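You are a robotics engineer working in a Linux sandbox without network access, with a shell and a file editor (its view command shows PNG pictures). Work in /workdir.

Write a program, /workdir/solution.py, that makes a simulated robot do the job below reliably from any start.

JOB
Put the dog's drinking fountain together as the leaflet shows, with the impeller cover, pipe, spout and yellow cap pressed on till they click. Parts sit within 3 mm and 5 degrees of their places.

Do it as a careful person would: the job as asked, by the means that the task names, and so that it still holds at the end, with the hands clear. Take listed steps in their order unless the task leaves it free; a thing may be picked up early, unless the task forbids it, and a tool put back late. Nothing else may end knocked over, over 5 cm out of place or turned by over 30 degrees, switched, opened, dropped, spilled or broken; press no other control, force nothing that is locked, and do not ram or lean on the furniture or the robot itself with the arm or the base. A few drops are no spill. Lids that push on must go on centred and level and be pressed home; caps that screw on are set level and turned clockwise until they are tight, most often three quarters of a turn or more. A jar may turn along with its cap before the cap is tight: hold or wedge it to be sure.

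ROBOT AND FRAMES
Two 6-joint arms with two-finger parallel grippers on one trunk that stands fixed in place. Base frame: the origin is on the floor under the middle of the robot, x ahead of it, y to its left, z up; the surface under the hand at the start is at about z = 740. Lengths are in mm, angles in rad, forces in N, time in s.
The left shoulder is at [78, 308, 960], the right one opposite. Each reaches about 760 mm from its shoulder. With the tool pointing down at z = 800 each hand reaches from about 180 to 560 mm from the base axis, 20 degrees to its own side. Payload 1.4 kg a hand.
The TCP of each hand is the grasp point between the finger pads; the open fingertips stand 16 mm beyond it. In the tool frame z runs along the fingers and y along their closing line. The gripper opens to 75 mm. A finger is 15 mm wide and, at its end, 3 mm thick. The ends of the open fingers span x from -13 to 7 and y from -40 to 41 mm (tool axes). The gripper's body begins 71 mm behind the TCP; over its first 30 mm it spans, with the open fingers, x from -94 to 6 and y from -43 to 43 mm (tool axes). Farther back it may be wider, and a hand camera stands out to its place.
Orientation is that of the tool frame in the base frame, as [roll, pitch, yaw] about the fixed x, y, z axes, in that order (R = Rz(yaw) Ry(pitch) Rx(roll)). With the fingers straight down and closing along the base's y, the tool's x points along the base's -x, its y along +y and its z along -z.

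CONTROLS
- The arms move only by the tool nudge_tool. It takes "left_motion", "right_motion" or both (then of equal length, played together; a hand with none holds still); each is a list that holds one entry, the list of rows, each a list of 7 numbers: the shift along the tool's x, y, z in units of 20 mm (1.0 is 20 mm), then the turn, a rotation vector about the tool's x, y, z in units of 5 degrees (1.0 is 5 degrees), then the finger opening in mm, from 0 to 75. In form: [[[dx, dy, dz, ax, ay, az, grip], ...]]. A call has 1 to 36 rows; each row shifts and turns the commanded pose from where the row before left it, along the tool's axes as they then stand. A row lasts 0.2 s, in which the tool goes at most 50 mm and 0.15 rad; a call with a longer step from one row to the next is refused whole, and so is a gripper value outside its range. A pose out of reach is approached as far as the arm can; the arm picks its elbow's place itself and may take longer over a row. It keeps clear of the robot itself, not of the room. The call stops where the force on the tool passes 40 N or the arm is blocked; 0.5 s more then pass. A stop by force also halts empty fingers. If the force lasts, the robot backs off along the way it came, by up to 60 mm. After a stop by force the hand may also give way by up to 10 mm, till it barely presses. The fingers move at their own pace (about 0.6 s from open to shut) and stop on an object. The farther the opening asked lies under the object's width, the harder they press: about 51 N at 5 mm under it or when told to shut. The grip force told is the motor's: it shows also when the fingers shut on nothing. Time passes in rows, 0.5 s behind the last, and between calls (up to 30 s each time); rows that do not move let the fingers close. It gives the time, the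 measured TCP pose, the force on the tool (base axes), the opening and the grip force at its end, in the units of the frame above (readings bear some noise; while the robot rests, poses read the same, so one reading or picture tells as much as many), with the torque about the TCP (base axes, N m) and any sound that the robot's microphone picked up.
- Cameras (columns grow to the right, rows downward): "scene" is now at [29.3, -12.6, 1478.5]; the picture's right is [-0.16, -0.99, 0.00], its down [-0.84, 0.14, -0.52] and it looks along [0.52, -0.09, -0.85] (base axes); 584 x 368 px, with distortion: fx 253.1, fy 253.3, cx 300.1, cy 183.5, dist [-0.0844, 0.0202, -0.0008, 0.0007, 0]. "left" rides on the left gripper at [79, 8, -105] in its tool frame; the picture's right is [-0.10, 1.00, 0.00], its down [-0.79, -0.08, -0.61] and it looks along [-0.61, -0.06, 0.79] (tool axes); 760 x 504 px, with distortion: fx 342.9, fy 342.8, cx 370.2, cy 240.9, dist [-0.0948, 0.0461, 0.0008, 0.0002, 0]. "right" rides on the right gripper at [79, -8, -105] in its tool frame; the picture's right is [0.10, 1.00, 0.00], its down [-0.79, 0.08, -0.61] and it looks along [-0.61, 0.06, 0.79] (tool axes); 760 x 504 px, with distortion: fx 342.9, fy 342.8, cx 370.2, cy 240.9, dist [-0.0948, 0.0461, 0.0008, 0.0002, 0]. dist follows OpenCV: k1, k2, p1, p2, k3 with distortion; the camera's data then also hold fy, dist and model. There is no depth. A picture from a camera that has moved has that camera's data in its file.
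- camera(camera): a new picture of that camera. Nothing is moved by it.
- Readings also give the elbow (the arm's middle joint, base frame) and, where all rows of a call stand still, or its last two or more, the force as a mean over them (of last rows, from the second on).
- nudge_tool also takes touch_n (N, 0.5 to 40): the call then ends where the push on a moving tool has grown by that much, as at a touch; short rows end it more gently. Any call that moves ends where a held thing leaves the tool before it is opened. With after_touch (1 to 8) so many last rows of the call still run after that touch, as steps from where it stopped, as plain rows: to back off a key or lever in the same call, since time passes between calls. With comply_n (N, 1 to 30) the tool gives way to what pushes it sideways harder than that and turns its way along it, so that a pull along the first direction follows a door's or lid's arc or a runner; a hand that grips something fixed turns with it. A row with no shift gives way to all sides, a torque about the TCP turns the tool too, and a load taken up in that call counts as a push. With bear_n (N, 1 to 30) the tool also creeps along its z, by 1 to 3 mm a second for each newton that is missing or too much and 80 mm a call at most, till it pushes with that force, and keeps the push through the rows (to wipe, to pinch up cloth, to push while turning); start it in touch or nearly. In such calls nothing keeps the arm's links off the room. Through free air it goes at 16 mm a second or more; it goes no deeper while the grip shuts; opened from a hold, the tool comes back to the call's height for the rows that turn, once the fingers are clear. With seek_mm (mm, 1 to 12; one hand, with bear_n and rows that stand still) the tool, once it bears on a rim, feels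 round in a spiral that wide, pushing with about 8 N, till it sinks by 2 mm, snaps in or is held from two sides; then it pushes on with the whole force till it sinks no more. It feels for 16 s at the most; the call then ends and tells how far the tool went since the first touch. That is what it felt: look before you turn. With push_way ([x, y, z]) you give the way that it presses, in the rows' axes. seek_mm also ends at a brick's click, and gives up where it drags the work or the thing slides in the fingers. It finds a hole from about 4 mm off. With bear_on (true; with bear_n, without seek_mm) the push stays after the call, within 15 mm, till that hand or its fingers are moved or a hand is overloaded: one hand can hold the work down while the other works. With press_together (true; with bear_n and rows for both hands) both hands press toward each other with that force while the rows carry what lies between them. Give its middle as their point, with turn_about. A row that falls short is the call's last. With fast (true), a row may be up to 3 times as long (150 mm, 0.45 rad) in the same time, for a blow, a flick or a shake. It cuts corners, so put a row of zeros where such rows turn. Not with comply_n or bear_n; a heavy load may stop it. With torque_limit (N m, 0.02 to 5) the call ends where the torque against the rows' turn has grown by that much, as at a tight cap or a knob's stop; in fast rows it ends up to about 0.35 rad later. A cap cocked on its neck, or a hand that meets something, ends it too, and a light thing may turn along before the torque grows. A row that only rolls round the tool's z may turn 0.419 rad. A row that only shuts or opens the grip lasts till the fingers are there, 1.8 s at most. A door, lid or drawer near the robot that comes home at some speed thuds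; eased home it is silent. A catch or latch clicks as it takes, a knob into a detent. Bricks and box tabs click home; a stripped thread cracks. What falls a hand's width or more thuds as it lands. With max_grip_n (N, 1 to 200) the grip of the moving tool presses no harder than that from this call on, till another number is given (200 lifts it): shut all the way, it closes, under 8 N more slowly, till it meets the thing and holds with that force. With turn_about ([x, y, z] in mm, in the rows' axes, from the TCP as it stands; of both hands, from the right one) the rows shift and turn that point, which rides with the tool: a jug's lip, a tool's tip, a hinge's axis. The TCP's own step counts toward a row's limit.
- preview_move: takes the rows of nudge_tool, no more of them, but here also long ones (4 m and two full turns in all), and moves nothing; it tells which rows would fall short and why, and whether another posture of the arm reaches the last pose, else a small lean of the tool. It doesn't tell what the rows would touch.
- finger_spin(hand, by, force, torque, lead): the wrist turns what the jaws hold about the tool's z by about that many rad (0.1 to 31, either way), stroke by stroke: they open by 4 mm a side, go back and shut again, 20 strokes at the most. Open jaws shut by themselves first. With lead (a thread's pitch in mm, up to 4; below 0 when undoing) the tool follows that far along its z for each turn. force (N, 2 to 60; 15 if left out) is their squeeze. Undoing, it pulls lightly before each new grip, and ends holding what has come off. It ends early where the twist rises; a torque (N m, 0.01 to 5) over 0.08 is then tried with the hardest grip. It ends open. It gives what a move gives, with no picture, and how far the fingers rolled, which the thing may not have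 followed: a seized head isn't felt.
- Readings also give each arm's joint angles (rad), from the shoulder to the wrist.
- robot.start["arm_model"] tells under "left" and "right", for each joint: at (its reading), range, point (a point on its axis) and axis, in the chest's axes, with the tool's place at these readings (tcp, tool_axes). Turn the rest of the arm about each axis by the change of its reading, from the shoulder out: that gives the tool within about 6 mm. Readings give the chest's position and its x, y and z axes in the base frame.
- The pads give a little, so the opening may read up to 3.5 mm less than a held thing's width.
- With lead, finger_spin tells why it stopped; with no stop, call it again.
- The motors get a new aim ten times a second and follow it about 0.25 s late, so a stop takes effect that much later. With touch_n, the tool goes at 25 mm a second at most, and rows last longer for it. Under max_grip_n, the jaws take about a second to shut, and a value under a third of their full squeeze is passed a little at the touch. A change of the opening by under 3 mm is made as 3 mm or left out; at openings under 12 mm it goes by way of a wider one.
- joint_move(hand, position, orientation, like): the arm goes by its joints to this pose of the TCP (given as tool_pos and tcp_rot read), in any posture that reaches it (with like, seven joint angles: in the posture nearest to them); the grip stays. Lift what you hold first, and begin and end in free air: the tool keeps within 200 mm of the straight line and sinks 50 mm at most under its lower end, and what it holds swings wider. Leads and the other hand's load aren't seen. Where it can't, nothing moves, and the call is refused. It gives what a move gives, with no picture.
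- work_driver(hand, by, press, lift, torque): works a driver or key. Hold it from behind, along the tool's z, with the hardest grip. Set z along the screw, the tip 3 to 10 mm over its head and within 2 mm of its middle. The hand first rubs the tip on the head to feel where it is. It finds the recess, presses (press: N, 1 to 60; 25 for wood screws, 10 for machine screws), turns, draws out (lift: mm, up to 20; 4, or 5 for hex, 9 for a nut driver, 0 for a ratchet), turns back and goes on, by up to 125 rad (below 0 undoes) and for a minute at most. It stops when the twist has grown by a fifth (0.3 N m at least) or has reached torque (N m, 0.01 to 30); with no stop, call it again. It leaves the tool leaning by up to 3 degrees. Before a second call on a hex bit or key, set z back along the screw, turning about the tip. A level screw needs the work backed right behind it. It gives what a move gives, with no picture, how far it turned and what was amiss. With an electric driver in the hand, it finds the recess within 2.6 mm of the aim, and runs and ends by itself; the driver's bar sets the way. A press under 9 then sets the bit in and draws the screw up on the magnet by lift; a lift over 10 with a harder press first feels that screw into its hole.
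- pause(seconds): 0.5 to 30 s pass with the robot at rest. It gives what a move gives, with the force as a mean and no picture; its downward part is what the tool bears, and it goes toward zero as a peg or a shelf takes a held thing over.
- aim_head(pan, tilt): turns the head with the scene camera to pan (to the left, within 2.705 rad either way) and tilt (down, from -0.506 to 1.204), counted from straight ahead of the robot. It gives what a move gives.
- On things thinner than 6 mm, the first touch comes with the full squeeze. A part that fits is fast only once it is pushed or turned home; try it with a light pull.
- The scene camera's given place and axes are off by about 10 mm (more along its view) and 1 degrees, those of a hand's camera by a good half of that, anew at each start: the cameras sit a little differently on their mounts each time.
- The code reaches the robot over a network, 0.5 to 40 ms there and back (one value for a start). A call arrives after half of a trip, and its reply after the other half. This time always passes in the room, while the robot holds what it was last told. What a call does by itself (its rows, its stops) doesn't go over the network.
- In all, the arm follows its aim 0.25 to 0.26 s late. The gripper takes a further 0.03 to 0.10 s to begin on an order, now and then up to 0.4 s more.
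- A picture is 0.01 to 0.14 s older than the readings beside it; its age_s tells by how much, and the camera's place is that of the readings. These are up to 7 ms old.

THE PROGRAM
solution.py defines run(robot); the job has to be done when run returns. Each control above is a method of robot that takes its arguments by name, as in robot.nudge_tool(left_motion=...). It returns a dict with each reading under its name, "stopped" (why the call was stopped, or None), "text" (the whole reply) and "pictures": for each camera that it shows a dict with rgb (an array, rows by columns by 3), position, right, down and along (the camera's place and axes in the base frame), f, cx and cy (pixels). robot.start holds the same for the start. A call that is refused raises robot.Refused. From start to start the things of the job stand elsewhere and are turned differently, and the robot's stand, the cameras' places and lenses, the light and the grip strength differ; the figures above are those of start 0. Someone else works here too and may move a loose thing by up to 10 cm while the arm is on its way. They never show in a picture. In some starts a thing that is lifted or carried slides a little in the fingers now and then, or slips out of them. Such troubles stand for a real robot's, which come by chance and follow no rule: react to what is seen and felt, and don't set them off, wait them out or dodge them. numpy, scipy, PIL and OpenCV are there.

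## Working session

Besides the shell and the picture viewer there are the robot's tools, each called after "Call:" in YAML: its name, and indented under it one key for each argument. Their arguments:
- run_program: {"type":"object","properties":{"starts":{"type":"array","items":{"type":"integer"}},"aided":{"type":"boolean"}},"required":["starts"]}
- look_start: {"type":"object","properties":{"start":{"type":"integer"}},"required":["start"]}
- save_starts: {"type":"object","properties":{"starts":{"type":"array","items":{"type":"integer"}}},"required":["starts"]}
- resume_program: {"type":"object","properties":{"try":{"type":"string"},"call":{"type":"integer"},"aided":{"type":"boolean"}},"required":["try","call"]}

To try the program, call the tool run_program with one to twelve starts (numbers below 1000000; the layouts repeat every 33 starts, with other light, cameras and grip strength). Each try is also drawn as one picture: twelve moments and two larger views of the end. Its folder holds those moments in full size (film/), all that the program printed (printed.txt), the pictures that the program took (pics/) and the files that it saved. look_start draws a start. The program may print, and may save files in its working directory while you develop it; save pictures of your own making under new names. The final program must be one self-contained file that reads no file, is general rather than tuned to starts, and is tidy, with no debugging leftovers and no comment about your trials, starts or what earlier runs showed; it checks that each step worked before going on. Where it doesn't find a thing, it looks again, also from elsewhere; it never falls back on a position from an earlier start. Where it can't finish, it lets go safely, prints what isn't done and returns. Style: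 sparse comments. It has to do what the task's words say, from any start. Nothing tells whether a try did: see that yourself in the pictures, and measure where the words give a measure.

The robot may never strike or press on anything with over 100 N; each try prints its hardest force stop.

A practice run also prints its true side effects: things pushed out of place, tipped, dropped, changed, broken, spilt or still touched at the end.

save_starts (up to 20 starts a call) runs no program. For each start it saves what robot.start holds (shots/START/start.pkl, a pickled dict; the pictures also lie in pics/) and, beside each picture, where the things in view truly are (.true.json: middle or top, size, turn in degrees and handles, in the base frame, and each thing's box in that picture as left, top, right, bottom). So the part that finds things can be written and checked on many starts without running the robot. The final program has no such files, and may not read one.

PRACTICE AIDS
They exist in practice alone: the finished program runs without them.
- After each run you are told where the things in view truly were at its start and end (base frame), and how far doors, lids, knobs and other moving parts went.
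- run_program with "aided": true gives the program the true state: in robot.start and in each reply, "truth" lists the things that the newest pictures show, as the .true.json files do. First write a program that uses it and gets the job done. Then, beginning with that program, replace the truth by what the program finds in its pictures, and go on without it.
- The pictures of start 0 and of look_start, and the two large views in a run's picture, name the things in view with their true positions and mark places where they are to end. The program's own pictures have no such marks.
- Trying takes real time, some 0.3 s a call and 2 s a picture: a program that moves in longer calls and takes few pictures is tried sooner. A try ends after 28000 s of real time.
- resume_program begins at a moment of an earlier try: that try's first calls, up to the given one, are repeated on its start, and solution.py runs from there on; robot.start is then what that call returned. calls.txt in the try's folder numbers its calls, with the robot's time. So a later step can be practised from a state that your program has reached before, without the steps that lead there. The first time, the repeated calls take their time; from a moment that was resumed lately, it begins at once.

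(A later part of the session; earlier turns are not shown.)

```bash
cd /workdir && cat src/g_plan.py
```

```text
# ---------------------------------------------------------------- planning

class Step:
    """How a part goes on: onto which host, how high on it, over what stroke, and how hard it is held and pushed.

    top is the radius and height at which fingertips can press on it; short is how far above its seat it is let go;
    a part that threads slides down the pipe."""

    def __init__(self, host, height, stroke, force, push, top, clicks=False, short=0., threads=False):
        self.host, self.height, self.stroke, self.force, self.push = host, height, stroke, force, push
        self.top, self.clicks, self.short, self.threads = top, clicks, short, threads
        self.tight = push > 7


STEPS = {
    MOTOR: Step(BASIN, 8., 9, 40, 17, (15.5, 23.7)),
    IMPELLER: Step(MOTOR, 10., 18, 20, 12, (3, 28)),
    COVER: Step(MOTOR, 24.3, 7, 50, 17, (9.5, 19), clicks=True),
    RING: Step(COVER, -.5, 19, 8, 7, (21, 24), short=12.),
    PIPE: Step(COVER, 19., 12, 50, 17, (5.8, 77), clicks=True),
    PLATE: Step(BASIN, 66., 62, 50, 7, (19, 3.8), threads=True),
    FILTER: Step(PLATE, 3.8, 6, 25, 12, (16, 18)),
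    DISH: Step(BASIN, 86., 42, 50, 7, (22, 8.2), threads=True),
    SPOUT: Step(PIPE, 64.7, 12, 50, 17, (9, 19.8), clicks=True),
    CAP: Step(SPOUT, 20., 8, 50, 17, (3, 16), clicks=True),
}


class Move:
    """One pick and one set-down: the hand, its pose on the part, and the spot unless it is the part's seat."""

    def __init__(self, cost=np.inf, hand=None, grasp=None, spot=None):
        self.cost, self.hand, self.grasp, self.spot = cost, hand, grasp, spot

    def __lt__(self, other):
        return self.cost < other.cost


class Planner:
    SPINS = np.array([turn(2, a) for a in np.arange(24) * np.pi / 12])
    LEANS = np.array([0, 7, 14, 21, 28, 35, 42, 49, -10, -20, -30]) * DEG
    ODD_LEANS = np.outer([42, 49, 56, 63, 75, 90, 105, 120, 135, 143, 151], [1, -1]).ravel() * DEG
    RELAY = 1.2

    def __init__(self, scene):
        self.scene = scene

    @staticmethod
    def opening(shape, gap):
        return min(2 * (shape.grip[0] + gap), 75)

    @staticmethod
    def grasp(shape, lean, depth=None):
        """The tool's pose on a part, leaning by so much from its axis, with the pads on its band."""
        _, low, high = shape.grip
        R = turn(1, -lean)[:3, :3] @ DOWN
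        depth = depth or min((high - low) / 2, 8)
        tips = [R[2] @ [x, 0, depth] for x in (-6, 7)]
        z = low - min(tips) if abs(lean) < 65 * DEG else min((low + high) / 2, shape.height - 3.5 - max(tips))
        return frame(R, UP * z + R @ [0, 0, depth - TIP])

    def clearance(self, T, width, skip=None):
        """By how much the hand keeps its least margins at T, and by how much it misses comfortable ones."""
        points = hand_points(round(width))
        X = app(T, points)
        gap = np.minimum(X[:, 2] - TABLE, 25)
        if self.scene.leaflet is not None:
            gap = np.minimum(gap, LEAFLET.distance(app(inv(self.scene.leaflet), X)) - 9)
        for body in self.scene.bodies():
            near = norm(X - body.centre) < body.shape.reach + 15
            near &= X[:, 2] < body.centre[2] + min(body.shape.reach, 60) + 15
            if body is not skip and near.any():
                gap[near] = np.minimum(gap[near], body.shape.distance(app(inv(body.T), X[near])))
        far = norm(points - [0, 0, TIP]).clip(0, 130)
        return (gap - 1.2 - .03 * far).min(), (1 + .1 * far - gap).max().clip(0)

    def best(self, hand, T, grasp, width, rise, skip=None):
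        """The cheapest turn of a grasp about the axis of a part at T: cost and grasp."""
        tool = self.scene.tools[hand]
        held = skip is not None and skip.parent is tool
        grasps = turn(2, np.arctan2(T[2, 1], T[2, 0])) @ self.SPINS @ grasp
        poses = T @ grasps
        q, room = tool.joints(poses)
        room = np.minimum(room, tool.joints(shift(0, 0, rise) @ poses)[1] + .02)
        costs = 8 * (.16 - room).clip(0) + 1.2 * abs(q[:, 4] - np.pi / 2) + .2 * abs(q[:, 5]) ** 2 + abs(poses[:, 2, 1])
        costs[(room < .04 - .025 * held) | (poses[:, 2, 2] > -.5)] = np.inf
        found = np.inf, None
        for k in np.argsort(costs):
            if costs[k] >= found[0]:
                break
            clear, tight = self.clearance(poses[k], width, skip)
            cost = costs[k] + .12 * tight + 2 * max(-clear, 0)
            if cost < found[0] and clear > -1.5 - 2 * held:
                found = cost, grasps[k]
        return found

    def host(self, part):
        return next(body for body in self.scene.bodies() if body.shape is STEPS[part.shape].host)

    def seat(self, part):
        """Where the part belongs."""
        host, x = self.host(part), 0.
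        if part.shape is FILTER:
            taken = [other.local[0, 3] for other in self.scene.parts if other.parent is host and other is not part]
            x = -np.sign(taken[0]) * SEAT_OFFSET if taken else SEAT_OFFSET
        return aligned(host.T @ shift(x, 0, STEPS[part.shape].height))

    def setting(self, hand, part, spot, grasp):
        """Cost and grasp for setting a part down on a spot, or on its seat."""
        step = STEPS[part.shape]
        T, rise = (shift(0, 0, step.short) @ self.seat(part), step.stroke + 14) if spot is None else (spot, 25)
        cost, turned = self.best(hand, T, grasp, self.opening(part.shape, 4), rise, part)
        return cost + 1.5 * (spot is None and step.clicks) * (np.pi - tilt(grasp)), turned

    def leg(self, part, grasps, goals, known):
        """The best move from where the part is to one of the goals (cost, spot); known keeps each grasp's best goal."""
        best = Move()
        for k, (cost, hand, grasp) in enumerate(grasps):
            cost += .4 * part.tried[hand, round(grasp[2, 2], 2)]
            if cost < best.cost and goals:
                taking, turned = self.best(hand, part.T, grasp, self.opening(part.shape, 6), 35)
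                if cost + taking < best.cost:
                    if k not in known:
                        known[k] = min(Move(extra + self.setting(hand, part, spot, grasp)[0], spot=spot)
                                       for extra, spot in goals)
                    best = min(best, Move(cost + taking + known[k].cost, hand, turned, known[k].spot))
        return best

    def first_leg(self, part, grasps, goals, stops):
        """The first move toward a goal: straight there, or by a stop (how it will rest, and goals that lead there)."""
        known, here, between_goals = {}, part.local, []
        direct = self.leg(part, grasps, goals, known)
        if direct.cost < self.RELAY + .4:
            return direct
        for part.local, ways in stops:
            rest = self.RELAY + self.leg(part, grasps, goals, known).cost
            between_goals += [(rest + extra, spot) for extra, spot in ways if rest < direct.cost]
        part.local = here
        return min(direct, self.leg(part, grasps, between_goals, {}))

    def spots(self, part, reach):
        """Free level places, best first, for arms that each want it within some reach."""
        scene, radius = self.scene, part.shape.radius
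        xy = scene.GRID[::3, ::3][scene.firm[::3, ::3]]
        ring = part.shape.drum()[:16, :2] / radius
        floor, inner = scene.floor(xy), scene.floor(xy[:, None] + ring * (min(radius, 30) + 10))
        level = (inner == floor[:, None]).all(1) & (scene.floor(xy[:, None] + ring * (radius + 8)).max(1) == floor)
        room = np.min([norm(xy - other.centre[:2]) - other.shape.radius - radius for other in scene.bodies()
                       if other is not part and other.shape is not BOARD], 0)
        cost = (60 - room).clip(0) * .6 + .01 * norm(xy - scene.basin.T[:2, 3])
        for hand, (near, far) in reach.items():
            distance = norm(xy - scene.tools[hand].chain.base)
            cost += (distance - far).clip(0) + (near - distance).clip(0)
        cost[~level | (room < 14)] = np.inf
        while np.isfinite(cost).any():
            yield xy[cost.argmin()]
            cost[norm(xy - xy[cost.argmin()]) < 45] = np.inf

    def plan(self, part):
        """The next move for a loose part: to its seat, to where the other arm reaches, or more upright."""
        if tilt(part.T) > 40 * DEG:
            return self.righting(part)
        shape = part.shape
        grasps = [(max(lean, -1.5 * lean), hand, self.grasp(shape, lean)) for hand in HANDS for lean in self.LEANS]
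        spots = [shape.resting(xy, self.scene.floor(xy))
                 for xy in islice(self.spots(part, {hand: (250, 440) for hand in HANDS}), 5)]
        return self.first_leg(part, grasps, [(0, None)], [(spot, [(0, spot)]) for spot in spots])

    def tamping(self, part):
        """The hand, and its pose on an upright part, that presses on it best with the fingertips."""
        (radius, height), moves = STEPS[part.shape].top, []
        for lean in self.LEANS:
            R = turn(1, -lean)[:3, :3] @ DOWN
            touch = frame(R, UP * height - R @ [.5 - np.clip(60 * R[2, 0], -6.5, 6.5), 0, TIP])
            for hand in HANDS:
                cost, turned = self.best(hand, aligned(part.T), touch, 2 * radius, 20, part)
                moves.append(Move(cost + 3 * abs(lean), hand, turned))
        return min(moves)

    def nearest(self, part):
        return min(HANDS, key=lambda hand: norm(part.T[:2, 3] - self.scene.tools[hand].chain.base))

    def refuge(self, hand, part):
        """A spot on which the hand can set its load down, upright or else as it hangs."""
        for R in (np.eye(3), part.T[:3, :3]):
            for xy in islice(self.spots(part, {hand: (280, 420)}), 8):
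                spot = part.shape.resting(xy, self.scene.floor(xy), R)
                if self.setting(hand, part, spot, inv(part.local))[1] is not None:
                    return spot
        raise Trouble('there is no room to set it down')

    def righting(self, part):
        """A move that sets a fallen part upright, or lays it so that the next can; let go askew, it tips further."""
        shape, hand, profile = part.shape, self.nearest(part), part.shape.lathes[0].a
        grasps = [(cost, hand, self.grasp(shape, lean, depth))
                  for cost, depth in ((0, 4.5), (1, 1.5)) for lean in self.ODD_LEANS]
        places, yaws = list(islice(self.spots(part, {hand: (330, 410)}), 3)), np.arange(12) * np.pi / 6
        slack = .5 * np.arctan2(profile[profile[:, 1] < 1, 0].max(), shape.height / 2)

        def spot(xy, yaw, angle):
            return shape.resting(xy, self.scene.floor(xy), (turn(2, yaw) @ turn(1, angle))[:3, :3])
        goals = [(f, spot(xy, yaw, f * slack)) for xy in places for f in (0, .5, 1) for yaw in yaws[:12 if f else 1]]
        stops = [(spot(xy, yaw, shape.lying), [(f, spot(xy, yaw, shape.lying + f * 20 * DEG)) for f in (0, .5, 1)])
                 for xy in places[:2] for yaw in yaws]
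        return self.first_leg(part, grasps, goals, stops)

    def viewpoint(self, hand, xy, height, lean, heading=0.):
        away = xy - self.scene.tools[hand].chain.base
        return pointing([*xy, TABLE + height], .6 * np.arctan2(away[1], away[0]) + heading, lean * DEG)

    def vantage(self, hand, X):
        """A pose from which the hand's camera has a near view of a point, clear of the fingers."""
        tool, mount = self.scene.tools[hand], self.scene.cameras[hand].local

        def flaw(T):
            T = tool.truly(self.route(hand, T)[-1])
            x, y, z = app(inv(T @ mount), X)
            return np.hypot(x, y + .25 * z) / max(z, 1) + z / 600 + 3 * max(.15 - tool.joints(T)[1], 0)
        stands = [(X[:2] + back * unit(tool.chain.base - X[:2]), lean)
                  for back, lean in ((50, 5), (130, 20), (15, -5), (-20, -15), (-70, -30))]
        return min((self.viewpoint(hand, xy, 150, lean, heading) for xy, lean in stands for heading in (0, .6, -.6)),
                   key=flaw)

    def raised(self, hand, T, z):
        """Joint angles that put the hand about over T at height z, drawn in or out as far as need be."""
        tool = self.scene.tools[hand]
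        inward = unit(np.r_[tool.chain.base - T[:2, 3], 0])
        q, room = tool.joints(np.array([shift(*(inward * d + UP * (z - T[2, 3]))) @ T
                                        for d in sorted(range(-63, 140, 7), key=abs)]))
        free = np.flatnonzero(room > .02)
        q = q[free[0] if len(free) else room.argmax()]
        return q.clip(tool.chain.limits[:, 0] + .02, tool.chain.limits[:, 1] - .02)

    def route(self, hand, T, load=None):
        """Joint angles that lead over everything on the table, to above T."""
        tool, bodies = self.scene.tools[hand], self.scene.bodies()
        top = max([TABLE + 92] + [app(body.T, body.shape.drum())[:, 2].max() for body in bodies
                                  if body.shape is not BOARD and body is not load])
        points = np.vstack([hand_points(75), *([app(load.local, load.shape.drum())] if load else [])])
        z = top + 28 - min((points @ pose[2, :3]).min() for pose in (tool.T, T))
        first, last = self.raised(hand, tool.T, max(z, tool.T[2, 3])), self.raised(hand, T, max(z, T[2, 3]))
        path = list(np.linspace(first, last, 2 + int(abs(last - first)[1:3].max() / .3)))
        for i, q in enumerate(path[1:-1], 1):
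            pose = tool.truly(q)
            path[i] = self.raised(hand, pose, max(pose[2, 3], top + 28 - (points @ pose[2, :3]).min()))
        return path
```

```bash
cd /workdir && cat src/a_geo.py src/b_shapes.py
```

```text
"""Puts the dog's drinking fountain together."""
from collections import Counter
from contextlib import suppress
from functools import lru_cache
from itertools import islice

import cv2
import numpy as np
from scipy import ndimage
from scipy.linalg import block_diag
from scipy.spatial.transform import Rotation

HANDS = ('left', 'right')
DEG = np.pi / 180
UP = np.array([0., 0., 1.])
DOWN = np.diag([-1., 1., -1.])


# ---------------------------------------------------------------- frames

def rod(v):
    return cv2.Rodrigues(np.asarray(v, float))[0]


def rotvec(R):
    return Rotation.from_matrix(R).as_rotvec()


def norm(v):
    return np.linalg.norm(v, axis=-1)


def unit(v):
    return v / (norm(v)[..., None] + 1e-12)


def skew(v):
    return np.cross(np.eye(3), v)


def frame(R=np.eye(3), p=(0, 0, 0)):
    T = np.eye(4)
    T[:3, :3], T[:3, 3] = R, p
    return T


def shift(*p):
    return frame(p=p)


def turn(axis, angle):
    return frame(rod(np.eye(3)[axis] * angle))


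def inv(T):
    return frame(T[:3, :3].T, -T[:3, :3].T @ T[:3, 3])


def app(T, X):
    return X @ T[:3, :3].T + T[:3, 3]


def nudged(T, x):
    """T shifted by x[:3] and turned about its own origin by x[3:], in the outer axes."""
    return frame(rod(x[3:]) @ T[:3, :3], T[:3, 3] + x[:3])


def between(A, B):
    return np.r_[B[:3, 3] - A[:3, 3], rotvec(B[:3, :3] @ A[:3, :3].T)]


def lever(d):
    """Carries a small motion over to a point that lies d away."""
    A = np.eye(6)
    A[:3, 3:] = -skew(d)
    return A


def tilt(T):
    return np.arccos(np.clip(T[2, 2], -1, 1))


def aligned(T, axis=UP):
    """T turned the shortest way till its z lies along axis."""
    c = np.cross(T[:3, 2], axis)
    if norm(c) < 1e-9:
        c = T[:3, 0] * 1e-9
    return frame(rod(c / norm(c) * np.arctan2(norm(c), T[:3, 2] @ axis)) @ T[:3, :3], T[:3, 3])


def pointing(p, heading, lean):
    """Tool pose with the fingers down, leaning forward along the heading."""
    return shift(*p) @ turn(2, heading) @ turn(1, -lean) @ frame(DOWN)


class Chain:
    """Kinematics of one arm: a yaw joint, three pitch joints and a two-joint wrist."""
    JOINTS = [0, 1, 3, 4, 5, 6]

    def __init__(self, start, hand):
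        m = start['arm_model'][hand]
        self.limits = np.array(m['range'])[self.JOINTS]
        self.axes = np.array(m['axis'])[self.JOINTS]
        self.points = np.array(m['point'])[self.JOINTS] + start['chest position']
        self.home = frame(Rotation.from_matrix(np.array(m['tool_axes']).T).as_matrix(),
                          np.add(m['tcp'], start['chest position']))
        self.home, self.axes, self.points = self.links(-np.array(m['at'])[self.JOINTS])
        self.axes, self.home[:3, :3] = np.rint(self.axes), np.rint(self.home[:3, :3])
        self.points[1:, 1] = self.points[0, 1]
        self.points[4] = self.points[5] = self.points[5, 0], self.points[0, 1], self.points[5, 2]
        self.base = self.points[0, :2]

    def links(self, q):
        T, axes, points = np.eye(4), [], []
        for a, p, angle in zip(self.axes, self.points, q):
            axes.append(T[:3, :3] @ a)
            points.append(app(T, p))
            R = rod(unit(a) * angle)
            T = T @ frame(R, p - R @ p)
        return T @ self.home, np.array(axes), np.array(points)

    def fk(self, q):
        return self.links(q)[0]

    def jacobian(self, q):
        T, axes, points = self.links(q)
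        return np.vstack([np.cross(axes, T[:3, 3] - points).T, axes.T])

    def ik(self, T, offsets=0.):
        """Joint angles for one pose or a stack of them, and the room (rad) to the nearest limit."""
        P, side = self.points, self.axes[0, 2]
        R = T[..., :3, :3]
        w = T[..., :3, 3] + R @ app(inv(self.home), P[5]) - [*self.base, P[1, 2]]
        yaw = np.arctan2(w[..., 1], w[..., 0])
        ahead = np.cos(yaw)[..., None] * R[..., 0, :] + np.sin(yaw)[..., None] * R[..., 1, :]
        across = np.cos(yaw) * R[..., 1, 2] - np.sin(yaw) * R[..., 0, 2]
        pitch = np.arctan2(ahead[..., 2], R[..., 2, 2]) % (2 * np.pi)
        pin = np.cos(pitch)[..., None] * ahead - np.sin(pitch)[..., None] * R[..., 2, :]
        upper, fore, palm = (complex(*(P[j] - P[i])[[2, 0]]) for i, j in ((1, 2), (2, 3), (3, 5)))
        goal = w[..., 2] + 1j * (np.hypot(w[..., 0], w[..., 1]) - P[1, 0] + P[0, 0]) - palm * np.exp(1j * pitch)
        c = (abs(goal) ** 2 - abs(upper) ** 2 - abs(fore) ** 2) / (2 * abs(upper * fore))
        bend = np.arccos(np.clip(c, -1, 1))
        elbow = bend - np.angle(fore / upper)
        shoulder = np.angle(goal / (upper + fore * np.exp(1j * elbow)))
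        q = np.stack([side * yaw, shoulder, elbow, pitch - shoulder - elbow, np.arccos(np.clip(side * across, -1, 1)),
                      np.arctan2(-side * pin[..., 1], pin[..., 0])], -1) - offsets
        room = np.minimum(q - self.limits[:, 0], self.limits[:, 1] - q).min(-1)
        return q, np.min([room, np.where(c < 1, bend / 2, 1 - c) - 0.15, (self.body_gap(T) - 6) / 200], 0)

    def body_gap(self, T):
        """How far the gripper and its camera stay from the shelf that the arms stand on, and from the arm's foot."""
        palm, camera = (T[..., :3, :3] @ p + T[..., :3, 3] - self.points[1] for p in ([-35, 0, -53], [86, 0, -121]))
        shelf = [np.hypot((p[..., 0] - 61).clip(0), p[..., 2] + 126) - r for p, r in ((palm, 92), (camera, 42))]
        return np.min([*shelf, norm(camera + [20, 0, 6]) - 79], 0)


# ---------------------------------------------------------------- shapes

# Mean and spread of log(red / green), log(blue / green) and log(brightness), against the table.
COLOURS = {
    'sky': ((-.28, .19, -.6), (.11, .08, .45)),
    'black': ((.02, 0, -1.4), (.12, .14, .55)),
    'white': ((.01, -.01, 0), (.05, .06, .35)),
    'grey': ((.01, .03, -.6), (.05, .06, .3)),
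    'steel': ((.01, .03, -.35), (.05, .06, .28)),
    'blue': ((-.5, .6, -.9), (.25, .2, .5)),
    'green': ((-.36, -.62, -1.2), (.2, .2, .55)),
    'teal': ((-.8, 0, -.85), (.3, .1, .5)),
    'yellow': ((.2, -1.2, -.6), (.12, .3, .5)),
    'wood': ((.24, -.48, -.3), (.08, .14, .4)),
    'table': ((0, 0, -.03), (.04, .05, .22)),
}
WAYS = 8
CHANNEL = {name: WAYS + i for i, name in enumerate(COLOURS)}
PLAIN, ROUND, SHARP = 0, 1, 2


class Lathe:
    """A solid of revolution. Rows (r, z, kind of edge[, colour from here on]) run out, up and back in."""

    def __init__(self, rows, x=0.):
        self.at = np.array([x, 0., 0.])
        self.a = np.array([row[:2] for row in rows], float)
        self.edge = np.array([row[2] for row in rows])
        self.paint, colour = [], None
        for row in rows:
            colour = row[3] if len(row) > 3 else colour
            self.paint.append(CHANNEL.get(colour))
        self.d = np.roll(self.a, -1, 0) - self.a
        self.length = norm(self.d)
        self.normal = self.d[:, ::-1] * [1, -1] / self.length[:, None]
        self.convex = (np.roll(self.normal, 1, 0) * self.d).sum(1) < 0

    def features(self, eye, step):
        """Rows of point, tangent and channel (-1 on an edge, else its colour) that face the eye."""
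        eye = eye - self.at
        rho, toward = np.hypot(*eye[:2]) + 1e-9, np.arctan2(eye[1], eye[0])
        limit = self.normal[:, 0] * self.a[:, 0] - self.normal[:, 1] * (eye[2] - self.a[:, 1])
        out = []

        def circle(r, gap):
            n = int(np.clip(2 * np.pi * r / gap, 6, 120))
            return (np.arange(n) + .5) * 2 * np.pi / n

        def facing(i, angle, by=0.):
            return self.normal[i, 0] * rho * np.cos(angle) > limit[i] + by

        def add(rz, angle, along, channel):
            c, s = np.cos(angle + toward), np.sin(angle + toward)
            t = (-s, c, 0) if along is None else (along[0] * c, along[0] * s, along[1])
            out.append(np.stack(np.broadcast_arrays(rz[..., 0] * c, rz[..., 0] * s, rz[..., 1], *t, channel), -1))

        for i, rz in enumerate(self.a):
            if self.edge[i]:
                angle = circle(rz[0], step)
                below, above = facing(i - 1, angle), facing(i, angle)
                add(rz, angle[(below != above) & self.convex[i] | below & above & (self.edge[i] == SHARP)], None, -1)
            n = int(self.length[i] / step + .5)
            if n and self.edge[i] and self.edge[(i + 1) % len(self.a)] and abs(limit[i]) < self.normal[i, 0] * rho:
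                side = np.arccos(limit[i] / (self.normal[i, 0] * rho))
                for angle in (side, -side):
                    add(rz + (np.arange(n)[:, None] + .5) / n * self.d[i], angle, unit(self.d[i]), -1)
            if self.paint[i] and self.length[i] > .6 * step:
                gap = max(step, self.a[:, 0].max() / 4)
                n = int(self.length[i] / gap) + 1
                for f in (np.arange(n) + .5) / n:
                    angle = circle(rz[0] + f * self.d[i, 0], gap)
                    add(rz + f * self.d[i], angle[facing(i, angle, .25 * norm(eye))], None, self.paint[i])
        out = np.vstack(out)
        out[:, :3] += self.at
        return out

    def hides(self, eye, X, slack):
        """Whether the solid stands between the eye and each point."""
        e, D = eye - self.at, X - eye
        A, B, C = (D[:, :2] ** 2).sum(1)[:, None], (D[:, :2] @ e[:2])[:, None], e[:2] @ e[:2]
        nr, nz = self.normal.T
        k, dz = nr * self.a[:, 0] + nz * (self.a[:, 1] - e[2]), D[:, 2:]
        a, b = nr ** 2 * A - (nz * dz) ** 2, nr ** 2 * B + k * nz * dz
        flat = abs(nr) < 1e-6
        disc = np.where(flat, 0, b * b - a * (nr ** 2 * C - k ** 2))
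        hidden = np.zeros(len(X), bool)
        with np.errstate(all='ignore'):
            for t in ((-b + np.sqrt(disc)) / a, (-b - np.sqrt(disc)) / a):
                r, z = np.sqrt(A * t * t + 2 * B * t + C) - self.a[:, 0], e[2] + t * dz - self.a[:, 1]
                along = nr * z - nz * r
                hidden |= ((t > 0) & (t < 1 - slack / norm(D)[:, None]) & (along >= 0) & (along <= self.length)
                           & (abs(nr * r + nz * z) < 1e-3) & (flat | (disc > 1e-7 * b * b))).any(1)
        return hidden

    def distance(self, X):
        """From points to the solid; below zero inside it."""
        X = X - self.at
        p = np.c_[np.hypot(X[:, 0], X[:, 1]), X[:, 2]][:, None] - self.a
        f = np.clip((p * self.d).sum(2) / self.length ** 2, 0, 1)
        gap = norm(p - f[..., None] * self.d)[:, self.a[:, 0] * 2 + self.d[:, 0] > 0].min(1)
        crosses = ((p[..., 1] < 0) != (p[..., 1] < self.d[:, 1])) & ((p * self.normal).sum(2) * self.d[:, 1] < 0)
        return np.where(crosses.sum(1) % 2, -gap, gap)


class Shape:
    """A part: its solids, the half width and band of heights where it is gripped, and the score that proves it seen."""

    def __init__(self, name, lathes, grip=None, sure=.42, soft=False, lying=90 * DEG):
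        self.name, self.lathes = name, lathes
        self.radius, self.height = lathes[0].a.max(0)
        self.middle = UP * self.height / 2
        self.reach = np.hypot(self.radius, self.height / 2)
        self.grip, self.soft, self.lying = grip, soft, lying
        self.sure, self.likely = sure, max(sure - .12, .3)

    def features(self, eye, step):
        F = np.vstack([lathe.features(eye, step) for lathe in self.lathes])
        return F[~self.hides(eye, F[:, :3], .4)]

    def hides(self, eye, X, slack):
        return np.any([lathe.hides(eye, X, slack) for lathe in self.lathes], 0)

    def distance(self, X):
        return np.min([lathe.distance(X) for lathe in self.lathes], 0)

    def drum(self):
        """Points round its foot and its top."""
        a = np.arange(16) * np.pi / 8
        return np.vstack([np.c_[self.radius * np.cos(a), self.radius * np.sin(a), 0 * a + z] for z in (0, self.height)])

    def lowest(self, R):
        r, z = self.lathes[0].a.T
        return (z * R[2, 2] - r * np.hypot(R[2, 0], R[2, 1])).min()

    def resting(self, xy, floor, R=np.eye(3)):
        """Pose with the middle over xy and the lowest point on the floor."""
        return frame(R, [*(xy - (R @ self.middle)[:2]), floor - self.lowest(R)])


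class Squashed:
    """A soft shape in a grip, shrunk by a factor along the closing line; that is the y axis of the given frame."""

    def __init__(self, shape, grip, factor):
        self.shape, self.middle = shape, shape.middle
        self.A = grip @ np.diag([1, factor, 1, 1]) @ inv(grip)

    def features(self, eye, step):
        F = self.shape.features(app(np.linalg.inv(self.A), eye), step)
        return np.c_[app(self.A, F[:, :3]), F[:, 3:6] @ self.A[:3, :3].T, F[:, 6]]


class Board:
    """A drying board."""
    name, half, height, radius, reach = 'board', np.array([125., 135.]), 9., 184., 184.
    middle, likely = UP * height / 2, .3

    def features(self, eye, step):
        grid = range(-105, 106, 35)
        rows = [[x, y, self.height, 1, 0, 0, CHANNEL['wood']] for x in grid for y in grid]
        for out, along in ((0, 1), (1, 0)):
            for side in (1, -1):
                for at in np.arange(18 - self.half[along], self.half[along] - 18, 2 * step):
                    row = np.array([0, 0, self.height * (side * eye[out] < self.half[out] + 10), 0, 0, 0, -1.])
                    row[[out, along, 3 + along]] = side * self.half[out], at, 1
                    rows.append(row)
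        return np.array(rows)

    def distance(self, X):
        d = abs(X - self.middle) - [*self.half, self.height / 2]
        return norm(np.maximum(d, 0)) + np.minimum(d.max(1), 0)


class Leaflet:
    """The sheet that leans back behind the parts: its outline, its dark band and its round picture."""
    rise, across = np.array([np.sin(.45), 0, np.cos(.45)]), np.array([0., 1., 0.])
    middle = 146 * rise

    def features(self, eye, step):
        rows = [(u, v, 1, 0, -1) for v in (3, 294) for u in range(-200, 201, 12)]
        rows += [(u, v, 0, 1, -1) for u in (-210, 210) for v in range(8, 290, 10)]
        rows += [(u, v, 1, 0, -1) for v in (183, 246) for u in range(-195, 115, 16)]
        for a in np.arange(0, 6.2, .3):
            for r, channel in ((35, -1), (22, CHANNEL['grey'])):
                rows.append((r * np.cos(a) - 120, r * np.sin(a) + 46, -np.sin(a), np.cos(a), channel))
        rows, plane = np.array(rows), np.array([self.across, self.rise])
        return np.c_[rows[:, :2] @ plane, rows[:, 2:4] @ plane, rows[:, 4]]

    def distance(self, X):
        return np.max([X @ np.cross(self.rise, self.across), abs(X[:, 1]) - 210, X[:, 2] - 265], 0)


BOARD, LEAFLET = Board(), Leaflet()
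SEAT_OFFSET = 52.
SEAT = [(21.5, 3.8, PLAIN), (24.4, 3.8, ROUND), (24.4, 9.6, SHARP), (22.7, 9.6, ROUND), (21.5, 7.8, SHARP)]
BASIN = Shape('basin', [Lathe([
    (0, 0, PLAIN), (86, 0, PLAIN), (87.6, 3, ROUND), (90.1, 6, ROUND, 'sky'), (94, 30, ROUND), (95.8, 79, ROUND),
    (95.8, 90, ROUND), (94.5, 92, SHARP), (91.4, 92, SHARP), (89.9, 66, SHARP), (82.9, 66, SHARP), (80, 12, PLAIN),
    (76, 8, PLAIN), (25.5, 8, ROUND), (25.5, 17, SHARP), (23.5, 17, ROUND), (21.7, 14.8, SHARP), (21.7, 8, PLAIN),
    (0, 8, PLAIN)])])
MOTOR = Shape('motor', [Lathe([
    (0, 0, PLAIN, 'black'), (19.8, 0, ROUND), (20.5, .5, SHARP), (20.5, 23.7, SHARP), (12.5, 23.7, ROUND),
    (12.5, 26, ROUND), (11.5, 28, SHARP), (8.9, 28, SHARP), (7.9, 26.5, PLAIN), (7.9, 10, PLAIN), (0, 10, PLAIN)])],
    (20.8, 12, 23), .36)
IMPELLER = Shape('impeller', [Lathe([
    (0, 0, PLAIN, 'black'), (6.5, 0, ROUND), (7.2, .6, SHARP), (7.2, 18.1, ROUND, 'white'), (11.1, 18.1, SHARP),
    (11.1, 20, ROUND), (8, 20, PLAIN), (8, 28, PLAIN), (0, 29, PLAIN)])], (11, 16, 28), .4, lying=78 * DEG)
COVER = Shape('impeller cover', [Lathe([
    (13, 0, SHARP, 'grey'), (16.2, 0, ROUND), (16.9, .5, SHARP), (16.9, 17.4, ROUND), (15.6, 19, SHARP),
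    (5.3, 19, SHARP), (5.3, 29.8, ROUND), (4.4, 31, ROUND, None), (3.2, 31, SHARP), (3.2, 17, PLAIN),
    (13, 17, PLAIN)])], (16.9, 5, 17), .4)
RING = Shape('foam ring', [Lathe([
    (17.7, 1, SHARP, 'blue'), (19, 0, PLAIN), (27.1, 0, ROUND), (27.9, .9, SHARP), (27.9, 22.9, SHARP),
    (27, 24, ROUND), (17.7, 24, SHARP, None)])], (27.9, 6, 23), .52, soft=True)
PIPE = Shape('pipe', [Lathe([
    (6, 0, SHARP, 'white'), (8.3, 0, ROUND), (8.9, .3, SHARP), (8.9, 75, ROUND), (7.7, 77, ROUND, None),
    (6.3, 77, SHARP)])], (8.9, 40, 70))
PLATE = Shape('filter plate', [Lathe([
    (9.6, 2.3, SHARP, 'white'), (12, 0, PLAIN), (88, 0, PLAIN), (89, 3.2, ROUND), (89, 3.8, SHARP), (15, 3.8, SHARP),
    (15, 22.8, ROUND), (14, 24, SHARP, None), (9.6, 24, SHARP)]), Lathe(SEAT, SEAT_OFFSET), Lathe(SEAT, -SEAT_OFFSET)],
    (15, 9, 23))
FILTER = Shape('carbon filter', [Lathe([
    (0, 0, PLAIN, 'green'), (20, 0, ROUND), (20.9, 1, SHARP), (20.9, 16.7, SHARP), (19.5, 18, ROUND),
    (17.4, 18, SHARP, 'black'), (0, 18, PLAIN)])], (20.9, 7.5, 17), .45)
DISH = Shape('dish', [Lathe([
    (9.8, 6.9, SHARP, 'steel'), (12, 0, PLAIN), (90, 0, PLAIN), (97.1, 5.9, ROUND), (97.1, 11.9, SHARP),
    (93, 11.9, PLAIN), (90, 8.2, PLAIN), (17.9, 8.2, SHARP), (17.9, 24.6, SHARP), (17.1, 26, ROUND, None),
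    (9.8, 26, SHARP)])], (17.9, 11.5, 25), .38)
SPOUT = Shape('spout', [Lathe([
    (0, 0, PLAIN, 'teal'), (24.6, 0, ROUND), (25.8, .7, SHARP), (25.8, 10.3, ROUND), (23.7, 14.8, ROUND),
    (21.8, 16, ROUND), (14.6, 19.5, ROUND), (4.8, 19.9, SHARP), (4.8, 26.5, ROUND), (3.9, 28, ROUND, None),
    (2.9, 28, SHARP), (2.9, 19, PLAIN), (0, 19, PLAIN)])], (25.8, 2.5, 11), .48)
CAP = Shape('yellow cap', [Lathe([
    (0, 10, PLAIN), (5, 10, PLAIN), (5, 0, SHARP, 'yellow'), (9.9, 0, ROUND), (10.9, .7, SHARP), (10.9, 11.8, ROUND),
    (9, 16, SHARP), (0, 16, PLAIN)])], (10.9, 3, 13))
DECKS = {PLATE: 69.8, DISH: 94.2}

TIP = 16.5
FINGER = [(TIP, -6, 2.5), (0, -23, 5.2), (-13, -38, 7.6), (-37, -62, 17.5), (-50, -88, 23), (-68, -88, 28)]
HAND = [(-94, 8, 46, -65, -101), (-80, -8, 36, -101, -240), (8, 66, 15, -100, -128), (64, 95, 22, -89, -122)]


def hand_blocks(width):
    """The fingers, body, wrist and camera as convex blocks of eight corners, in the tool frame."""
    blocks = [[(x, side * (width / 2 + y), z) for z, far, thick in pair for x in (7, far) for y in (0, thick)]
              for side in (1, -1) for pair in zip(FINGER, FINGER[1:])]
    blocks += [[(x, y, z) for z in (z0, z1) for x in (x0, x1) for y in (-half, half)] for x0, x1, half, z0, z1 in HAND]
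    return np.array(blocks, float).reshape(-1, 2, 2, 2, 3)


@lru_cache(None)
def hand_points(width):
    points = []
    for block in hand_blocks(width):
        f = [np.linspace(0, 1, int(norm(np.diff(block, axis=i)).max() / 13) + 2) for i in range(3)]
        grid = np.einsum('ai,bj,ck,ijkx->abcx', *(np.c_[1 - t, t] for t in f), block)
        grid[1:-1, 1:-1, 1:-1] = np.nan
        points.append(grid[~np.isnan(grid[..., 0])])
    return np.vstack(points)


class Fingers:
    """The edges of the open fingers, by which a hand's camera is placed on its mount."""
    LINES = [[(7, 2.3, 14), (7, 5.2, 0), (7, 7.6, -13), (7, 12.6, -24.6), (7, 18.6, -40), (7, 23.8, -52)],
             [(-2, 0, 14.6), (-15.5, .1, 2.2), (-25.3, .65, -8.6), (-35.1, 1.3, -19), (-45, 1.9, -30)],
             [(7, .3, TIP), (7, 1.8, TIP)]]
    middle, reach = np.zeros(3), 60.

    def __init__(self, width):
        lines = [np.add(line, [0, width / 2, 0]) * [1, side, 1] for line in self.LINES for side in (1, -1)]
        self.rows = np.array([[*(a + f * (b - a)), *unit(b - a), -1] for line in lines for a, b in zip(line, line[1:])
                              for f in np.linspace(.1, .9, 5)])

    def features(self, eye, step):
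        return self.rows
```

```bash
cd /workdir && cat src/d_arm.py src/e_world.py
```

```text
# ---------------------------------------------------------------- arms

class Trouble(Exception):
    """A step did not work."""


class Arm:
    """Moves one arm through joint angles, leading each joint by the lag it has shown."""
    GIVE = np.array([1., 2., .6, .6, 2., 1.])
    STIFFNESS = np.array([80., 80., 80., 16., 11., 10.]) * 1000

    def __init__(self, link, hand):
        self.link, self.hand = link, hand
        self.chain = Chain(link.robot.start, hand)
        self.aim, self.synced = self.q, False
        self.grip = 75.
        self.sag = np.zeros(6)
        self.friction = np.array([.003, .007, .005, .006, .004, .004])

    def read(self, name):
        return np.array(self.link.reading[f'{self.hand}_{name}'], float)

    @property
    def pose(self):
        return frame(Rotation.from_euler('xyz', self.read('tcp_rot')).as_matrix(), self.read('tool_pos'))

    @property
    def q(self):
        return self.chain.ik(self.pose)[0]

    @property
    def width(self):
        return float(self.read('width'))

    def split(self, a, b, step):
        """Joint angles from a to b, so close together that the tool goes at most a step between them."""
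        n = int(abs(b - a).max() * 200 / step) + 1
        while True:
            aims = np.linspace(a, b, n + 1)
            poses = [self.chain.fk(q) for q in aims]
            d = np.array([between(A, B) for A, B in zip(poses, poses[1:])])
            longest = max(norm(d[:, :3]).max(), norm(d[:, 3:]).max() * 330)
            if longest <= step:
                return list(aims[1:])
            n = int(n * longest / step) + 1

    def send(self, aims, step, **options):
        aims = [q for a, b in zip([self.aim, *aims], aims) for q in self.split(a, b, step)]
        for i in range(0, len(aims), 36):
            poses = [self.chain.fk(q) for q in (self.aim, *aims[i:i + 36])]
            steps = [inv(a) @ b for a, b in zip(poses, poses[1:])]
            rows = [[*map(float, s[:3, 3] / 20), *map(float, rotvec(s[:3, :3]) / (5 * DEG)), self.grip] for s in steps]
            reply = self.link.call('nudge_tool', **{self.hand + '_motion': [rows]}, **options)
            self.aim = aims[i:i + 36][-1]
            if reply['stopped'] or 'out of reach' in reply['text']:
                self.aim, self.synced = self.q + self.sag, False
                raise Trouble(reply['stopped'] or 'it is out of reach')

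    def sync(self):
        """Makes the commanded pose known, which it isn't at first and after a stop."""
        T = self.chain.fk(self.aim)
        with suppress(Trouble):
            self.link.call('joint_move', hand=self.hand, position=T[:3, 3].tolist(),
                           orientation=Rotation.from_matrix(T[:3, :3]).as_euler('xyz').tolist(),
                           like=self.read('joint angles').tolist())
            self.synced = True

    def lag(self, travel):
        return self.sag + np.clip(self.GIVE * travel, -self.friction, self.friction)

    def move(self, path, step=36., free=True):
        aims, travel = [], 0
        for a, b in zip([self.q, *path], path):
            travel = b - a + np.where(travel * (b - a) > 0, travel, 0)
            aims.append(b + self.lag(travel))
        self.send(aims, step)
        if free:
            self.learn(travel + self.q - path[-1])

    def learn(self, travel):
        """Takes in by how much a move through free air fell short."""
        q = self.q
        miss = self.aim - q - self.lag(travel)
        self.learn_stops(q, miss)
        if abs(miss).max() > (.08 if self.synced else .15):
            self.aim = q + self.sag
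            self.sync()
            raise Trouble('the arm was held up')
        if self.synced:
            sense = np.sign(travel) * (abs(self.GIVE * travel) > self.friction)
            self.friction = np.clip(self.friction + .08 * sense * np.clip(miss, -.01, .01), .001, .025)
            self.sag = np.clip(self.sag + .45 * miss, -.06, .06)
            self.synced = abs(miss).max() < .04
        else:
            self.aim = self.aim - .8 * miss

    def learn_stops(self, q, miss):
        """A joint that stays behind near the end of its range has met its stop there."""
        stuck = (miss[:, None] * [-1, 1] > .045) & (abs(q[:, None] - self.chain.limits) < .2)
        self.chain.limits = np.where(stuck, q[:, None], self.chain.limits)

    def push(self, q, force):
        """Leans the aim so that the tool, held at q, pushes with this force."""
        self.send([q + self.sag + force @ self.chain.jacobian(q)[:3] / self.STIFFNESS], 9)

    def relax(self):
        self.send([self.q + self.sag], 20)

    def fingers(self, width, force=50):
        self.grip = float(np.clip(width, 0, 75))
        with suppress(Trouble):
            return self.send([self.aim], 1, max_grip_n=force)
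        self.send([self.aim], 1, max_grip_n=force)


class Link:
    """The robot and its latest readings."""

    def __init__(self, robot):
        self.robot, self.reading, self.snaps = robot, robot.start, 0

    def call(self, control, **arguments):
        try:
            reply = getattr(self.robot, control)(**arguments)
        except self.robot.Refused as refusal:
            raise Trouble(str(refusal)) from None
        self.snaps += sum(str(reply.get('heard')).count(sound) for sound in ('snap', 'click'))
        if control != 'camera':
            self.reading = reply
        return reply

    def picture(self, hand):
        return self.call('camera', camera=hand)['pictures'][hand]


# ---------------------------------------------------------------- where things are

TABLE = 740.


def doubt(T, sideways, along, lean, spin=.001, pivot=None):
    """Covariance of a pose, by spreads across and along its z; the turns are about the pivot."""
    R = block_diag(T[:3, :3], T[:3, :3])
    A = lever(T[:3, 3] - pivot) @ R if pivot is not None else R
    return A @ np.diag([sideways, sideways, along, lean, lean, spin]) ** 2 @ A.T


class Tracker:
    """One Kalman filter over the errors of the arms, the cameras and the things."""

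    def __init__(self):
        self.P, self.nodes = np.zeros((0, 0)), []

    def add(self, node, prior):
        node.slot = slice(len(self.P), len(self.P) + len(prior))
        self.P = block_diag(self.P, prior)
        self.nodes.append(node)

    def fade(self, slot, keep, fresh):
        self.P[slot] *= keep
        self.P[:, slot] *= keep
        self.P[slot, slot] += fresh

    def update(self, H, information, pull):
        PH = self.P @ H.T
        K = PH @ np.linalg.inv(np.eye(len(H)) + information @ H @ PH)
        self.P -= K @ information @ PH.T
        self.P = (self.P + self.P.T) / 2
        for node in self.nodes:
            node.correct(K[node.slot] @ pull)


class Tool:
    """Where a hand truly is: its readings, corrected by joint offsets, a shift and a drifting rest."""
    OFFSETS = np.array([.45, .4, .4, 2, 1.5, 2.4]) * DEG
    DRIFT = np.array([.8, .8, .8, .33 * DEG, .33 * DEG, .17 * DEG])

    def __init__(self, tracker, chain, q):
        self.tracker, self.chain, self.q = tracker, chain, q
        self.rest = chain.ik(pointing([400, chain.base[1], TABLE + 60], 0, 0))[0]
        self.x = np.zeros(15)
        tracker.add(self, np.diag(np.r_[self.OFFSETS, 2, 2, 4, self.DRIFT]) ** 2)
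        self.correct(0)

    def correct(self, dx):
        self.x += dx
        offsets = self.x[:6]
        self.extra = self.x[9:].copy()
        self.extra[:3] += self.x[6:9] + (self.chain.fk(self.rest) - self.chain.fk(self.rest + offsets))[:3, 3]
        self.T = self.truly(self.q)
        self.G = np.hstack([self.chain.jacobian(self.q + offsets), np.eye(6, 3), np.eye(6)])
        self.G[:3, :6] -= self.chain.jacobian(self.rest + offsets)[:3]

    def truly(self, q):
        return nudged(self.chain.fk(q + self.x[:6]), self.extra)

    def moved(self, q):
        d = between(self.chain.fk(self.q), self.chain.fk(q))
        keep = np.exp(-(norm(d[:3]) + 200 * norm(d[3:]) + 2) / 300)
        self.tracker.fade(slice(self.slot.stop - 6, self.slot.stop), keep, (1 - keep ** 2) * np.diag(self.DRIFT) ** 2)
        self.q = q
        self.x[9:] *= keep
        self.correct(0)

    def sensitivity(self):
        G = np.zeros((6, len(self.tracker.P)))
        G[:, self.slot] = self.G
        return G

    def joints(self, T):
        """Readings at which the hand truly stands at T (one or many), and the room left in the joints."""
        T = T.copy()
        T[..., :3, :3] = rod(-self.extra[3:]) @ T[..., :3, :3]
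        T[..., :3, 3] -= self.extra[:3]
        return self.chain.ik(T, self.x[:6])


class Body:
    """A thing or a camera, placed in the room or on a parent. The seventh error is that of its apparent size."""

    def __init__(self, tracker, shape=None):
        self.tracker, self.shape = tracker, shape
        self.parent, self.local, self.size = None, None, 0.
        self.seen, self.missed = 0., 0
        self.carried = self.home = False
        self.tried = Counter()
        tracker.add(self, np.diag([0] * 6 + [.002 + .1 / shape.reach if shape else 0]) ** 2)
        self.place = slice(self.slot.start, self.slot.stop - 1)

    @property
    def T(self):
        return self.parent.T @ self.local if self.parent else self.local

    @property
    def centre(self):
        return app(self.T, self.shape.middle)

    @property
    def seated(self):
        return isinstance(self.parent, Body)

    def axes(self):
        R = self.parent.T[:3, :3] if self.parent else np.eye(3)
        return block_diag(R, R)

    def put(self, T, prior, parent=None):
        self.parent, self.local, self.missed = parent, inv(parent.T) @ T if parent else T, 0
        self.loosen(prior, 0.)

    def loosen(self, prior, keep=1.):
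        self.tracker.fade(self.place, keep, self.axes().T @ prior @ self.axes())

    def correct(self, dx):
        self.size += dx[6]
        if self.local is not None:
            self.local = nudged(self.local, dx[:6])

    def sensitivity(self):
        G = np.zeros((6, len(self.tracker.P)))
        G[:, self.place] = self.axes()
        return G + lever(self.T[:3, 3] - self.parent.T[:3, 3]) @ self.parent.sensitivity() if self.parent else G

    def against(self, other):
        """How the errors move this body as seen from the other."""
        return self.sensitivity() - lever(self.T[:3, 3] - other.T[:3, 3]) @ other.sensitivity()

    def covariance(self, other):
        H = self.against(other)
        return H @ self.tracker.P @ H.T

    def tie(self, T, spread):
        """Takes in that the body's parent holds it at T."""
        information = np.linalg.inv(spread)
        self.tracker.update(self.against(self.parent), information, information @ between(self.T, T))
        self.home = True

    def apparent(self, camera):
        """The pose in which it should appear to the camera, and how that depends on the errors."""
        H, ray = self.against(camera), self.centre - camera.T[:3, 3]
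        H[:3, self.slot.stop - 1] = ray
        return shift(*self.size * ray) @ self.T, H

    def absorb(self, fit, camera, loose):
        """Takes a fit in. If it is too far from what was expected, the body has moved by about loose."""
        guess, H = self.apparent(camera)
        L = lever(guess[:3, 3] - self.centre)
        along = np.outer(fit.ray, fit.ray)
        floor = L @ block_diag((.05 + .0007 * fit.range) ** 2 * np.eye(3) + (.003 * fit.range) ** 2 * along,
                               (.003 + .15 / self.shape.reach) ** 2 * np.eye(3)) @ L.T
        soften = np.linalg.inv(np.eye(6) + fit.information @ floor)
        information = soften @ fit.information
        pull = soften @ (fit.pull + fit.information @ between(guess, fit.T))
        S = H @ self.tracker.P @ H.T
        move = S @ np.linalg.solve(np.eye(6) + information @ S, pull)
        surprise = move @ np.linalg.solve(S + 1e-3 * floor, move)
        if surprise > 16:
            self.loosen(loose * min(surprise / 60, 1))
        self.tracker.update(H, information, pull)
        self.seen, self.missed = fit.score, 0
        return surprise
```

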